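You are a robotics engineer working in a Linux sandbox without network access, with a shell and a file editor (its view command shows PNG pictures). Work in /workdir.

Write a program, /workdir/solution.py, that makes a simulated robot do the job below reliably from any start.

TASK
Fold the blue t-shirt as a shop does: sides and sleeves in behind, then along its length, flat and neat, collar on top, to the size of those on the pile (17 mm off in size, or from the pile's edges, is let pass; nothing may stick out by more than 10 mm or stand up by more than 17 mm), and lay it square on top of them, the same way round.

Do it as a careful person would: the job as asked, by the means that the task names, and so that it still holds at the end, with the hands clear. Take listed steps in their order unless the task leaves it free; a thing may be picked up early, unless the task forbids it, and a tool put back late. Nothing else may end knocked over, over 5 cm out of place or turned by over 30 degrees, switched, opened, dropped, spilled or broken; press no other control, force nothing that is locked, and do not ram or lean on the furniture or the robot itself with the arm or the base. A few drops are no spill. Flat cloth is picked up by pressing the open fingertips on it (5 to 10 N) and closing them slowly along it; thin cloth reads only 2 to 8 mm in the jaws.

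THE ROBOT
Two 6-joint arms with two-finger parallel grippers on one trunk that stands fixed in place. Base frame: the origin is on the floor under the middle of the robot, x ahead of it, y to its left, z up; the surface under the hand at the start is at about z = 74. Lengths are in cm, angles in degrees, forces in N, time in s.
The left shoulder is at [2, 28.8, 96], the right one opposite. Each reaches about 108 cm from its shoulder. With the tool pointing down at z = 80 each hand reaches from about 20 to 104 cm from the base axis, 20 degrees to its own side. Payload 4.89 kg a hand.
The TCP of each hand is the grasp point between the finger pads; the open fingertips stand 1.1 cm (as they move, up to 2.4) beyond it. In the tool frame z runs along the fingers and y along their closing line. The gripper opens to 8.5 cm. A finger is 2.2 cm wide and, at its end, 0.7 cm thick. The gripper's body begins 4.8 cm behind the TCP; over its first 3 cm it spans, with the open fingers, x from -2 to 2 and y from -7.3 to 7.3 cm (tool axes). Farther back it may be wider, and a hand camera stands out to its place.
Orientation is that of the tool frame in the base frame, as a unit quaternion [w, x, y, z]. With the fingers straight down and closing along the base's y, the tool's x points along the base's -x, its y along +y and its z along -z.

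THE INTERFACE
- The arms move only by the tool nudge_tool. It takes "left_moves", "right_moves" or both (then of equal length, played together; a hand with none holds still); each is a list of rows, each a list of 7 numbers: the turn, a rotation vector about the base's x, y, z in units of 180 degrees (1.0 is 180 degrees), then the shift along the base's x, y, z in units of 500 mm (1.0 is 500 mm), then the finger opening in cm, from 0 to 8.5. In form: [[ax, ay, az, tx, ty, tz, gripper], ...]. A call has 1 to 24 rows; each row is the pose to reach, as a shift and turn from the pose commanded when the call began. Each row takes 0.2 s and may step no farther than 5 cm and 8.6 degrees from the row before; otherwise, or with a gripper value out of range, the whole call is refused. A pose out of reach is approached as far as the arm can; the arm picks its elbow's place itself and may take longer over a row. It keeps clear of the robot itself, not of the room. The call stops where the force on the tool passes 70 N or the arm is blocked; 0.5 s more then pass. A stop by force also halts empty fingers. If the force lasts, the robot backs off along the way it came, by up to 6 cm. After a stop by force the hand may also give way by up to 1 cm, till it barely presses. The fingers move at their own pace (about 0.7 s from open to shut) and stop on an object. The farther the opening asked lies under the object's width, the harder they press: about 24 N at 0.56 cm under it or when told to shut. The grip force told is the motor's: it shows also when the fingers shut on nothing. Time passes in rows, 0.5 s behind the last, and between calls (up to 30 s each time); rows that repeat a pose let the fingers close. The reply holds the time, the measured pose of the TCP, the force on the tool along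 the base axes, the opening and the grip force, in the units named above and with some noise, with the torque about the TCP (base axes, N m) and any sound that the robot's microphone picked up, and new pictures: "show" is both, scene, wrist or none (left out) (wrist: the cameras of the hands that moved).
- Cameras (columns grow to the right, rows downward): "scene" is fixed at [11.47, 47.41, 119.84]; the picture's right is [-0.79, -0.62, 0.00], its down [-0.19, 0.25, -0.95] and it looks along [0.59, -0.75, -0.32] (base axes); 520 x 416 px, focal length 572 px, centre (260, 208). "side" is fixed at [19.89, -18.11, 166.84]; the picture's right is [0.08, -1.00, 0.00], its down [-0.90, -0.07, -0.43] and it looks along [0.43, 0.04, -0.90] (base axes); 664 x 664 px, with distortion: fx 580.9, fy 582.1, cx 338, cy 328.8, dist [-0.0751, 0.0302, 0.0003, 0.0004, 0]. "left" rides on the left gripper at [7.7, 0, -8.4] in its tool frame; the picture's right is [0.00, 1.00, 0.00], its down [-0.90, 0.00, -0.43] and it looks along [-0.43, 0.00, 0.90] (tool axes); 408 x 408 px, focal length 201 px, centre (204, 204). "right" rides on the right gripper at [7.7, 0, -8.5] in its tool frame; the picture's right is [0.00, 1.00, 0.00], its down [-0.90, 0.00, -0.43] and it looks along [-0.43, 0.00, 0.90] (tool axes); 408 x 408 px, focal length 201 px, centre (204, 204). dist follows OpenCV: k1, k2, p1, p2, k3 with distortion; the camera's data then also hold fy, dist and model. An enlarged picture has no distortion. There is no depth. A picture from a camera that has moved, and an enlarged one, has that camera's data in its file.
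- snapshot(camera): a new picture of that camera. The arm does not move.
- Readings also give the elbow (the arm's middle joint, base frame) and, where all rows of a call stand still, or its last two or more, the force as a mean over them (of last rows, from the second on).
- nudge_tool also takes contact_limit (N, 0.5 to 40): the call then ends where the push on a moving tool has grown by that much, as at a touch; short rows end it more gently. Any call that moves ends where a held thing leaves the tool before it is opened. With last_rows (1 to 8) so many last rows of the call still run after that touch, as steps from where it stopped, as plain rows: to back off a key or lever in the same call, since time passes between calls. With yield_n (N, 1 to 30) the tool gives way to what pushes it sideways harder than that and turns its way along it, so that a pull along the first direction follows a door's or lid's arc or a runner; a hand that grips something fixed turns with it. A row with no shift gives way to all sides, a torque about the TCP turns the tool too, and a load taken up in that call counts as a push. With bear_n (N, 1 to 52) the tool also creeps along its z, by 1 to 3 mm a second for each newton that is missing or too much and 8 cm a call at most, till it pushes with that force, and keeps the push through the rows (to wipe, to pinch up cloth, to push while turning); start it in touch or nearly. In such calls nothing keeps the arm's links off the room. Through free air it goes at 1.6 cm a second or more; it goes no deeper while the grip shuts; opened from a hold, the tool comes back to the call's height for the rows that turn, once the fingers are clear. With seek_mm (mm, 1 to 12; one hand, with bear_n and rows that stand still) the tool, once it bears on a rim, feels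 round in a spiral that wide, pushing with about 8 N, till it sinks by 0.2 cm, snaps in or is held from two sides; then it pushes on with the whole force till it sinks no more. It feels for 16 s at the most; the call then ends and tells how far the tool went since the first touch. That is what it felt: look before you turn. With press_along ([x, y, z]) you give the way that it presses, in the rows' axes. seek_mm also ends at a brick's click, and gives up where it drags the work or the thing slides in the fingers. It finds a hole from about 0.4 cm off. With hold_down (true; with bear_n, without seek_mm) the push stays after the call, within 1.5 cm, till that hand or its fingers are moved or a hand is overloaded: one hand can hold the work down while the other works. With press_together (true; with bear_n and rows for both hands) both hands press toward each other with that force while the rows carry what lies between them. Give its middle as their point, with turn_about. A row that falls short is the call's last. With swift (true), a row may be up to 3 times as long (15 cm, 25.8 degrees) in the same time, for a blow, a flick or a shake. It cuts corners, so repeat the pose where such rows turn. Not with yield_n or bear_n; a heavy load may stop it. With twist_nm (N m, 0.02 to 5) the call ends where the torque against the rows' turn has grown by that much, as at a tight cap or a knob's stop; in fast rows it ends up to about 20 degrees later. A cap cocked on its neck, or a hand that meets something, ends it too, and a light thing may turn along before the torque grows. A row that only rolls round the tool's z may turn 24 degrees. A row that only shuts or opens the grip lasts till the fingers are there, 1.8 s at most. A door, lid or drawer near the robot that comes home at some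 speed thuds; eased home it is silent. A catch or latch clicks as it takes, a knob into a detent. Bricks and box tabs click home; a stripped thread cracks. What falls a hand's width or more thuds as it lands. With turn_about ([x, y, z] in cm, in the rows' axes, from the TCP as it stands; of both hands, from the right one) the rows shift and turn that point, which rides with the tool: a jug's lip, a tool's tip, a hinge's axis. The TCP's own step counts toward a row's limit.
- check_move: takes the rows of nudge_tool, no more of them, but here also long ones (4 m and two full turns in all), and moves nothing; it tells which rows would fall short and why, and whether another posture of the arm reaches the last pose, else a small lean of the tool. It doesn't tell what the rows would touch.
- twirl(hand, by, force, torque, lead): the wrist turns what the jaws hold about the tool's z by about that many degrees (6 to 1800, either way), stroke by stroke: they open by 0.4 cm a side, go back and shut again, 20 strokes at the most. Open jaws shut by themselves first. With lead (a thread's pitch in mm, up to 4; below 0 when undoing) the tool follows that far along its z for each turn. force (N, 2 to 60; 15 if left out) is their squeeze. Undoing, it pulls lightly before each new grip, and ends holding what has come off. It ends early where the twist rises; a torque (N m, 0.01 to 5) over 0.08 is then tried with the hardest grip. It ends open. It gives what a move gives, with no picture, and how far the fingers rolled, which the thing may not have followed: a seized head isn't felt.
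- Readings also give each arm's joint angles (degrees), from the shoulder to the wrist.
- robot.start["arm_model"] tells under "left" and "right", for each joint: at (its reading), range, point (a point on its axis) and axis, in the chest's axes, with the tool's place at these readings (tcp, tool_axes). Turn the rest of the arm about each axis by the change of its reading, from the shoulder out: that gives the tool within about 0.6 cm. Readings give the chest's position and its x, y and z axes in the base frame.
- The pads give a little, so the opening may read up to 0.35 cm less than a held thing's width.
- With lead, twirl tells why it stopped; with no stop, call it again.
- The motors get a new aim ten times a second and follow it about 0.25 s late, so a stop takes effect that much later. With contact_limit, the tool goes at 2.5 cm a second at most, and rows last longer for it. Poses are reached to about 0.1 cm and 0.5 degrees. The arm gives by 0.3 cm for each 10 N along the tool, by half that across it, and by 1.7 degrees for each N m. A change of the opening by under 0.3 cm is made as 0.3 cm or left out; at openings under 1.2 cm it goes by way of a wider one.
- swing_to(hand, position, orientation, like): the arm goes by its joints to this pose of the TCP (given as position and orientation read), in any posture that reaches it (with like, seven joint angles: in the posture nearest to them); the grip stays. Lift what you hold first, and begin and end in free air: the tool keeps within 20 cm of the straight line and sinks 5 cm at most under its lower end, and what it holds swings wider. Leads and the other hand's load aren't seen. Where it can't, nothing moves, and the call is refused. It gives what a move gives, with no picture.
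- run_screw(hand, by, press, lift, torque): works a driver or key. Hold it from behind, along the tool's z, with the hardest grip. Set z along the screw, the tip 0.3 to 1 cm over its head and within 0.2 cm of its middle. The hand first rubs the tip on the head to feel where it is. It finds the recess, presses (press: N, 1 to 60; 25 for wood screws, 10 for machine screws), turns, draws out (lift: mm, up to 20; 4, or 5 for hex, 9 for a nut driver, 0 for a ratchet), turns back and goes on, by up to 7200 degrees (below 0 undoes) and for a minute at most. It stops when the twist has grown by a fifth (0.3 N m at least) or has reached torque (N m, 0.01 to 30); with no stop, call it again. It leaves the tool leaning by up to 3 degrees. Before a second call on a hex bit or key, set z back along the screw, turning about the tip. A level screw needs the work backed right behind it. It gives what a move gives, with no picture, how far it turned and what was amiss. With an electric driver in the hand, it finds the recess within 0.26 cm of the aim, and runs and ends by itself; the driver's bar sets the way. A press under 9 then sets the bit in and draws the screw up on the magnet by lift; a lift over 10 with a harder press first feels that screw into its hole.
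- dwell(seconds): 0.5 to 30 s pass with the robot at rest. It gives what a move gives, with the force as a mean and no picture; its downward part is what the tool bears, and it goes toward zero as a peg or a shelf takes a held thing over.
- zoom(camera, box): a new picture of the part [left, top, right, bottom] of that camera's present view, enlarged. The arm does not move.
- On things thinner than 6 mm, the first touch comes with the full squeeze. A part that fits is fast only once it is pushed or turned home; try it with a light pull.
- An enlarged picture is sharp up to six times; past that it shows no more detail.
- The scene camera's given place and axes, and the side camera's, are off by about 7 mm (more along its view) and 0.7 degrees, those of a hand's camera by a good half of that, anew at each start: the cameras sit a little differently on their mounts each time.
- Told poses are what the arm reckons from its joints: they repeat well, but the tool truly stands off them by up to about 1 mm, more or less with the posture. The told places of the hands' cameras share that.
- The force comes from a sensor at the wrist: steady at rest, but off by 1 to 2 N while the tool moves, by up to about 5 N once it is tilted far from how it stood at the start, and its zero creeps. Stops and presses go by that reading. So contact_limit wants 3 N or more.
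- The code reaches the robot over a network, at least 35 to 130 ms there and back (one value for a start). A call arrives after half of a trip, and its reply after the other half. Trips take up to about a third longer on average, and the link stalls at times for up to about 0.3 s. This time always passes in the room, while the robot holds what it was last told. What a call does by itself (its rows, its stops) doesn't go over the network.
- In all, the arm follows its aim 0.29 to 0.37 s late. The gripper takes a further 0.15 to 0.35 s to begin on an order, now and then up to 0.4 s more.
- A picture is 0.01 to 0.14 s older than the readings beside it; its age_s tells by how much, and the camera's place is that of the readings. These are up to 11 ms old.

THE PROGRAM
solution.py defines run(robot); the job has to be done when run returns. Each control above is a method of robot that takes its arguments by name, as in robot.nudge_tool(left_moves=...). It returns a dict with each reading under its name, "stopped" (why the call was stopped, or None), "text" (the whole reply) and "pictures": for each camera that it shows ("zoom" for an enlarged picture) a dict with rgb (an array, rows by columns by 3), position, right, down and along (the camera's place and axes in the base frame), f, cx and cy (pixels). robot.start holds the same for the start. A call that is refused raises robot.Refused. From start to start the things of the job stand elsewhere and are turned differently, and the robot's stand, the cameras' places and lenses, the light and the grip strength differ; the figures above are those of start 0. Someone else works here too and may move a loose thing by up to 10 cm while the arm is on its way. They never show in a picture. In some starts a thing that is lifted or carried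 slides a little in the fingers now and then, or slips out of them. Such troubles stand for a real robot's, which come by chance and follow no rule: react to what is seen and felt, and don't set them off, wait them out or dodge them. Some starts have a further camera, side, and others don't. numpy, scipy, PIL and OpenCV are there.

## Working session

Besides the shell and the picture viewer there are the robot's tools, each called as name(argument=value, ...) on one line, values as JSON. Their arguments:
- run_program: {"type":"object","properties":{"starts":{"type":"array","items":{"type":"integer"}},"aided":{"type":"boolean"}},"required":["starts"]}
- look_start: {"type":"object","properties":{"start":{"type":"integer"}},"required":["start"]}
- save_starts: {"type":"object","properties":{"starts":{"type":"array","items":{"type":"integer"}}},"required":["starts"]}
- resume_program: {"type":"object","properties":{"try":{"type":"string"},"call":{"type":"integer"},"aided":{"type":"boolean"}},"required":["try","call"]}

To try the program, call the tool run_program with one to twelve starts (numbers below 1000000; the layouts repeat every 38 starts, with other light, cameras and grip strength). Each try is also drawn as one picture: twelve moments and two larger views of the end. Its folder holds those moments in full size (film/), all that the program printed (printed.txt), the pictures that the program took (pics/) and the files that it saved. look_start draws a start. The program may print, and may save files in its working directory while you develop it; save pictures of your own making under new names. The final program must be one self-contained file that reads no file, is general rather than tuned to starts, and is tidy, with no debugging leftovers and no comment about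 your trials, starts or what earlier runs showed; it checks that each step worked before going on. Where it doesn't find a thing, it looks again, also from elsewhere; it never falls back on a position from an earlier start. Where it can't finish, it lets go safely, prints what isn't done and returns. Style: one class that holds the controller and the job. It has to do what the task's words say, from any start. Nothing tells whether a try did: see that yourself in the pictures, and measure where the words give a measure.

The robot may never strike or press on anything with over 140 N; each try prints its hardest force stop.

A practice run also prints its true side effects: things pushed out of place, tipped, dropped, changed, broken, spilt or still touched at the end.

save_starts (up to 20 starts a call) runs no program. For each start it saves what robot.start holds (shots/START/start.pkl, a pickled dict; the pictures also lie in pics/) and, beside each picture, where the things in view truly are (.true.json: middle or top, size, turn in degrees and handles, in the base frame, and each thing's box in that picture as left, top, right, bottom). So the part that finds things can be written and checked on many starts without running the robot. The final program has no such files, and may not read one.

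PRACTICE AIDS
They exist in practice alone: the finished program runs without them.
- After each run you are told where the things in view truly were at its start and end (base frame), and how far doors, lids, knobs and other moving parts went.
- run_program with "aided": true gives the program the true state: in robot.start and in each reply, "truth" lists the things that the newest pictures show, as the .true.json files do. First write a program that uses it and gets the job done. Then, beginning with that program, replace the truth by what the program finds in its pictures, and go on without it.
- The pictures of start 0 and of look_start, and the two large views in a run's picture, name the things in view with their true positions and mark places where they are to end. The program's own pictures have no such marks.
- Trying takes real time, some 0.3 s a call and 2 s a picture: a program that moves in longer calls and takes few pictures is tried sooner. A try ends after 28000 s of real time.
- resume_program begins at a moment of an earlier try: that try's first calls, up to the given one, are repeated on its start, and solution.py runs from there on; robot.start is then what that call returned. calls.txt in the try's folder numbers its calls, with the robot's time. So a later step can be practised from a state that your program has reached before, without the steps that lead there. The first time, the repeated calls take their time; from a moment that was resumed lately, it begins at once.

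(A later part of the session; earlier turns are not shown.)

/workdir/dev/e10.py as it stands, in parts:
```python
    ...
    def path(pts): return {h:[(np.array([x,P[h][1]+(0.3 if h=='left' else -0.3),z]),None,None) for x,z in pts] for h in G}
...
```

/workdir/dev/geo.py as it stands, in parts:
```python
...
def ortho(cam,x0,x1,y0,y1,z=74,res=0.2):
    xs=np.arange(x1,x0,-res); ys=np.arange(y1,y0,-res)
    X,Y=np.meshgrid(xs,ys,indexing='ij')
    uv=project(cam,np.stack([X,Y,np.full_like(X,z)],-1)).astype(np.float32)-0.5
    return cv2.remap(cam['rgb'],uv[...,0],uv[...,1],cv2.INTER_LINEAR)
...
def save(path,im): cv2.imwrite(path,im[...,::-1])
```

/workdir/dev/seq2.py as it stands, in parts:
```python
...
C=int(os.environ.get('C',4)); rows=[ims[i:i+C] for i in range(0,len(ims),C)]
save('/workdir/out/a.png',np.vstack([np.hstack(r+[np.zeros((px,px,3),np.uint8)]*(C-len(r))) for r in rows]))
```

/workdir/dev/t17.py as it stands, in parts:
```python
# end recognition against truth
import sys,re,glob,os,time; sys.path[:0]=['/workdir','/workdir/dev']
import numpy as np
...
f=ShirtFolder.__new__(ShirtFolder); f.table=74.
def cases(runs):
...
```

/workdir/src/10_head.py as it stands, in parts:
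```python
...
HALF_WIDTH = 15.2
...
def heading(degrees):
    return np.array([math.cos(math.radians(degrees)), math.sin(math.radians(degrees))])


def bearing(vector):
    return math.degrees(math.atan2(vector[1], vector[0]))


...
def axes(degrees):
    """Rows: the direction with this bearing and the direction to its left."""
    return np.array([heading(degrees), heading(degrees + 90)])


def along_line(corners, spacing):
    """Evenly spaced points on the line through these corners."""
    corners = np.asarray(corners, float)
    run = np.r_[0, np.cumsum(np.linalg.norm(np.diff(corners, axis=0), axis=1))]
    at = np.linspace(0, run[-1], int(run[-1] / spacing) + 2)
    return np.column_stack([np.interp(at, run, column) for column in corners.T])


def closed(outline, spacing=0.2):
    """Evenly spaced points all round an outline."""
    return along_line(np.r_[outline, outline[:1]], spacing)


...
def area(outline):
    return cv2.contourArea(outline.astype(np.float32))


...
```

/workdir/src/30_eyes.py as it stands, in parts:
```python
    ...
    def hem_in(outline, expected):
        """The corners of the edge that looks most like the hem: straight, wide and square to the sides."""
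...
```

```bash
cd /workdir; python dev/t17.py 023 021 | sed 's/_start/_/' | paste - - - | cut -c1-200
```

```text
023_38:031 A1041 m0.56 err150 opp0.56	023_38:047 A1399 m0.96 err-0 opp0.65	023_38:058 A1039 m0.77 err169 opp0.59
023_38:069 A756 m0.51 err-4 opp0.48	023_40:031 A826 m0.47 err159 opp0.43	023_40:046 A1189 m0.75 err5 opp0.53
023_40:061 A1193 m0.75 err5 opp0.55	023_41:032 A948 m0.61 err151 opp0.53	023_41:047 A1227 m0.81 err2 opp0.63
023_41:063 A1238 m0.84 err1 opp0.62	023_41:077 A1231 m0.82 err0 opp0.62	023_41:092 A1231 m0.80 err-1 opp0.56
023_41:103 A950 m0.60 err164 opp0.55	023_41:112 A694 m0.52 err-12 opp0.50	023_41:158 A686 m0.44 err-122 opp0.44
023_47:032 A965 m0.56 err151 opp0.52	023_47:085 A926 m0.54 err175 opp0.48	023_47:099 A1062 m0.64 err2 opp0.54
023_51:031 A988 m0.57 err-5 opp0.52	023_51:047 A1243 m0.98 err2 opp0.72	023_51:061 A1278 m0.95 err3 opp0.68
023_51:075 A1270 m0.96 err2 opp0.69	023_51:089 A1269 m0.95 err2 opp0.68	023_53:030 A959 m0.50 err150 opp0.48
023_53:045 A1214 m0.77 err4 opp0.55	023_53:060 A1244 m0.77 err4 opp0.62	023_53:071 A974 m0.61 err169 opp0.60
023_53:081 A687 m0.55 err-19 opp0.52	023_54:033 A1036 m0.57 err4 opp0.54	023_54:048 A1165 m0.74 err2 opp0.71
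023_54:063 A1147 m0.79 err3 opp0.78	023_54:079 A1108 m0.72 err-6 opp0.71	023_54:093 A1259 m0.94 err-2 opp0.66
023_55:031 A1064 m0.61 err156 opp0.60	023_55:046 A1316 m0.93 err-2 opp0.64	023_55:058 A1032 m0.74 err-8 opp0.71
023_55:069 A762 m0.62 err-9 opp0.48	023_64:031 A925 m0.53 err65 opp0.47	023_64:043 A674 m0.47 err73 opp0.45
023_64:059 A1127 m0.67 err-2 opp0.58	023_64:073 A1181 m0.64 err2 opp0.61	023_64:087 A1205 m0.66 err4 opp0.59
023_68:032 A939 m0.55 err72 opp0.49	023_68:047 A1247 m0.93 err-0 opp0.65	023_68:061 A1239 m0.84 err0 opp0.62
023_68:076 A1232 m0.85 err1 opp0.59	023_70:030 A979 m0.60 err67 opp0.52	023_70:046 A1382 m0.98 err-1 opp0.66
023_70:056 A1057 m0.76 err168 opp0.76	023_70:067 A728 m0.51 err-4 opp0.45	023_75:032 A999 m0.62 err152 opp0.52
023_75:048 A1303 m0.89 err-1 opp0.64	023_75:059 A1035 m0.77 err167 opp0.73	023_75:073 A733 m0.58 err-9 opp0.47
021_0:029 A1026 m0.59 err-4 opp0.58	021_0:044 A1370 m0.97 err-1 opp0.64	021_0:055 A1044 m0.73 err169 opp0.63
021_0:065 A703 m0.46 err-4 opp0.44	021_13:030 A836 m0.44 err66 opp0.42	021_13:043 A1250 m0.78 err3 opp0.63
021_13:055 A915 m0.54 err-29 opp0.50	021_16:031 A1067 m0.59 err154 opp0.57	021_16:045 A1327 m0.94 err-1 opp0.64
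021_16:058 A987 m0.64 err168 opp0.57	021_16:068 A659 m0.45 err-2 opp0.43	021_2:030 A1028 m0.58 err150 opp0.58
021_2:044 A1287 m0.83 err2 opp0.65	021_2:056 A950 m0.56 err-32 opp0.51	021_3:030 A998 m0.64 err151 opp0.53
021_3:043 A1264 m0.86 err-1 opp0.62	021_3:058 A1289 m0.88 err-1 opp0.63	021_3:072 A969 m0.61 err-9 opp0.58
021_30:030 A1031 m0.62 err-2 opp0.57	021_30:044 A1367 m0.98 err0 opp0.65	021_30:057 A1386 m0.96 err0 opp0.64
021_30:070 A1037 m0.73 err-9 opp0.71	021_30:079 A688 m0.46 err-3 opp0.45	021_32:029 A1017 m0.66 err154 opp0.54
021_32:043 A1333 m0.96 err-2 opp0.64	021_32:055 A1008 m0.73 err-11 opp0.71	021_37:029 A965 m0.60 err69 opp0.50
021_37:043 A1316 m0.92 err1 opp0.66	021_37:055 A999 m0.73 err168 opp0.55	021_37:069 A650 m0.44 err1 opp0.43
021_7:030 A983 m0.55 err69 opp0.54	021_7:043 A1386 m0.99 err-2 opp0.66	021_7:055 A1055 m0.76 err168 opp0.70
021_7:065 A665 m0.44 err-1 opp0.43	021_9:029 A891 m0.55 err154 opp0.45	021_9:044 A1339 m0.92 err-3 opp0.65
021_9:046 A1332 m0.91 err-2 opp0.65	021_9:056 A985 m0.71 err165 opp0.54	
```

```bash
cd /workdir; cat > dev/t18.py <<'E'
import sys; sys.path[:0]=['/workdir/dev']
from t17 import *
def hem2(outline,expected,lo):
    tree = cKDTree(closed(outline, 0.3)); best, found = -9, None
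    for way in bearing(expected)+np.arange(-45,46,5):
        left, right = (outline[np.argmax(outline @ heading(way + side))] for side in (-45, 45))
        width, inward = np.linalg.norm(left - right), heading(bearing(left - right) - 90)
        if lo < width < 2 * HALF_WIDTH + 3:
            gaps, _ = tree.query(along_line([left + 18 * inward, left, right, right + 18 * inward], 1))
            score = np.mean(1 / (1 + (gaps / 1.5) ** 2)) + width / 80 - 0.3 * inward @ expected
            if score > best: best, found = score, (left, right, inward)
    return found
ims=[]; seen=set()
for name,o,c,neck,P in cases(sys.argv[1:]):
    k=name.split(':')[0]
    if area(o)<650 or k in seen: continue
    seen.add(k); ex=np.array([0,-1.]) if (c[:2,1].mean()<neck[1]) else np.array([0,1.])
    H=28; px=224; m=(o.min(0)+o.max(0))/2; res=2*H/px
    im=ortho(P,m[0]-H,m[0]+H,m[1]-H,m[1]+H,74.5,res)[:px,:px].astype(np.float32)
    b=np.median(im[px//2-30:px//2+30,px//2-30:px//2+30,2]); im=np.clip(im*170/b,0,255).astype(np.uint8).copy()
    at=lambda q:(int((m[1]+H-q[1])/res),int((m[0]+H-q[0])/res))
    for q in c[:2]: cv2.circle(im,at(q),3,(255,0,0),-1)
    for h,col in ((f.hem_in(o,ex),(255,255,0)),(hem2(o,ex,21),(0,255,0))):
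        if h: cv2.line(im,at(h[0]),at(h[1]),col,1)
    cv2.putText(im,name.replace('_start','_'),(3,px-5),0,0.45,(255,0,0),1,cv2.LINE_AA); ims.append(im)
C=7; rows=[ims[i:i+C] for i in range(0,len(ims),C)]
save('/workdir/out/a.png',np.vstack([np.hstack(r+[np.zeros((px,px,3),np.uint8)]*(C-len(r))) for r in rows]))
E
python dev/t18.py 023 021 020
```

```text
(no output)
```

View /workdir/out/a.png

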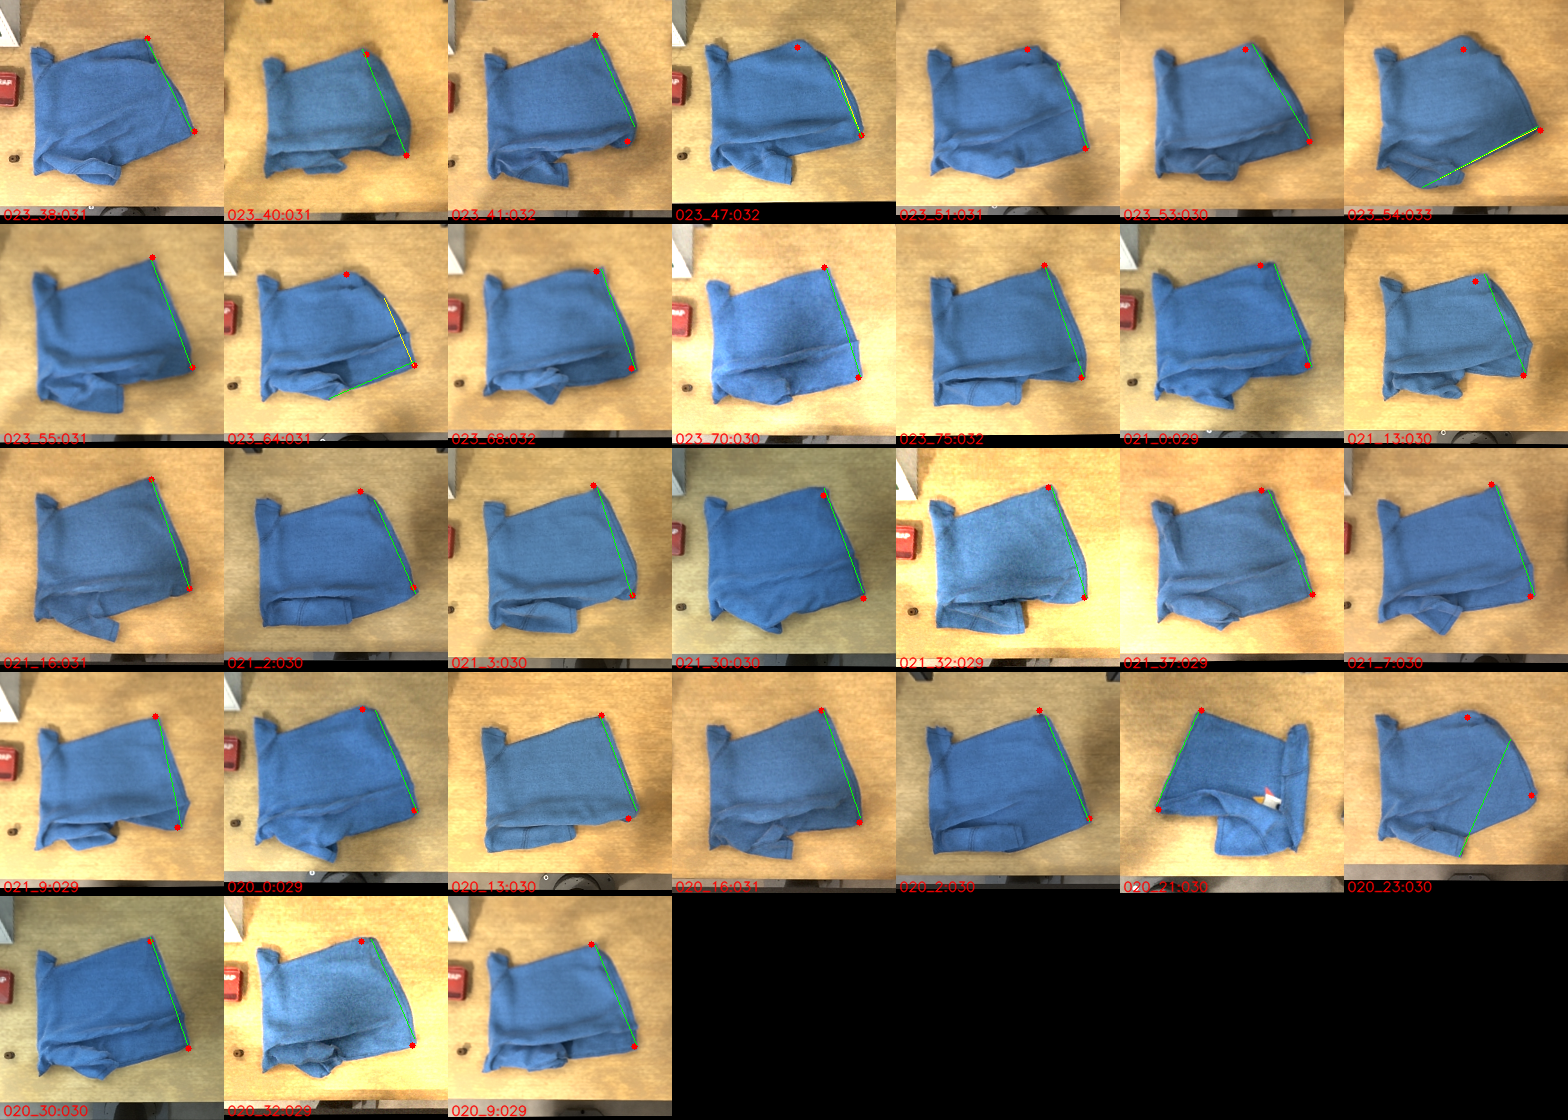

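```bash
cd /workdir; python - <<'E'
s=open('dev/t18.py').read()
a=s.index('def hem2'); b=s.index('ims=[]')
s=s[:a]+'''def hem2(outline,expected,lo):
    caps=[]
    for way in bearing(expected)+np.arange(-45,46,3):
        u,v=(outline@axes(way).T).T; order=np.argsort(-u)
        wide=np.maximum.accumulate(v[order])-np.minimum.accumulate(v[order])>lo
        if wide.any():
            depth=u.max()-u[order][np.argmax(wide)]; cap=outline[u>u.max()-depth-1]
            caps.append((depth,*(cap[np.argmax(cap@heading(way+side))] for side in (-60,60))))
    return min(caps,key=lambda c:c[0])[1:]
'''+s[b:].replace('hem2(o,ex,21)','hem2(o,ex,24)').replace('(f.hem_in(o,ex),(255,255,0)),','').replace("(0,255,0))):","(0,255,0)),):")
open('dev/t18.py','w').write(s)
E
python dev/t18.py 023 021 020
```

```text
(no output)
```

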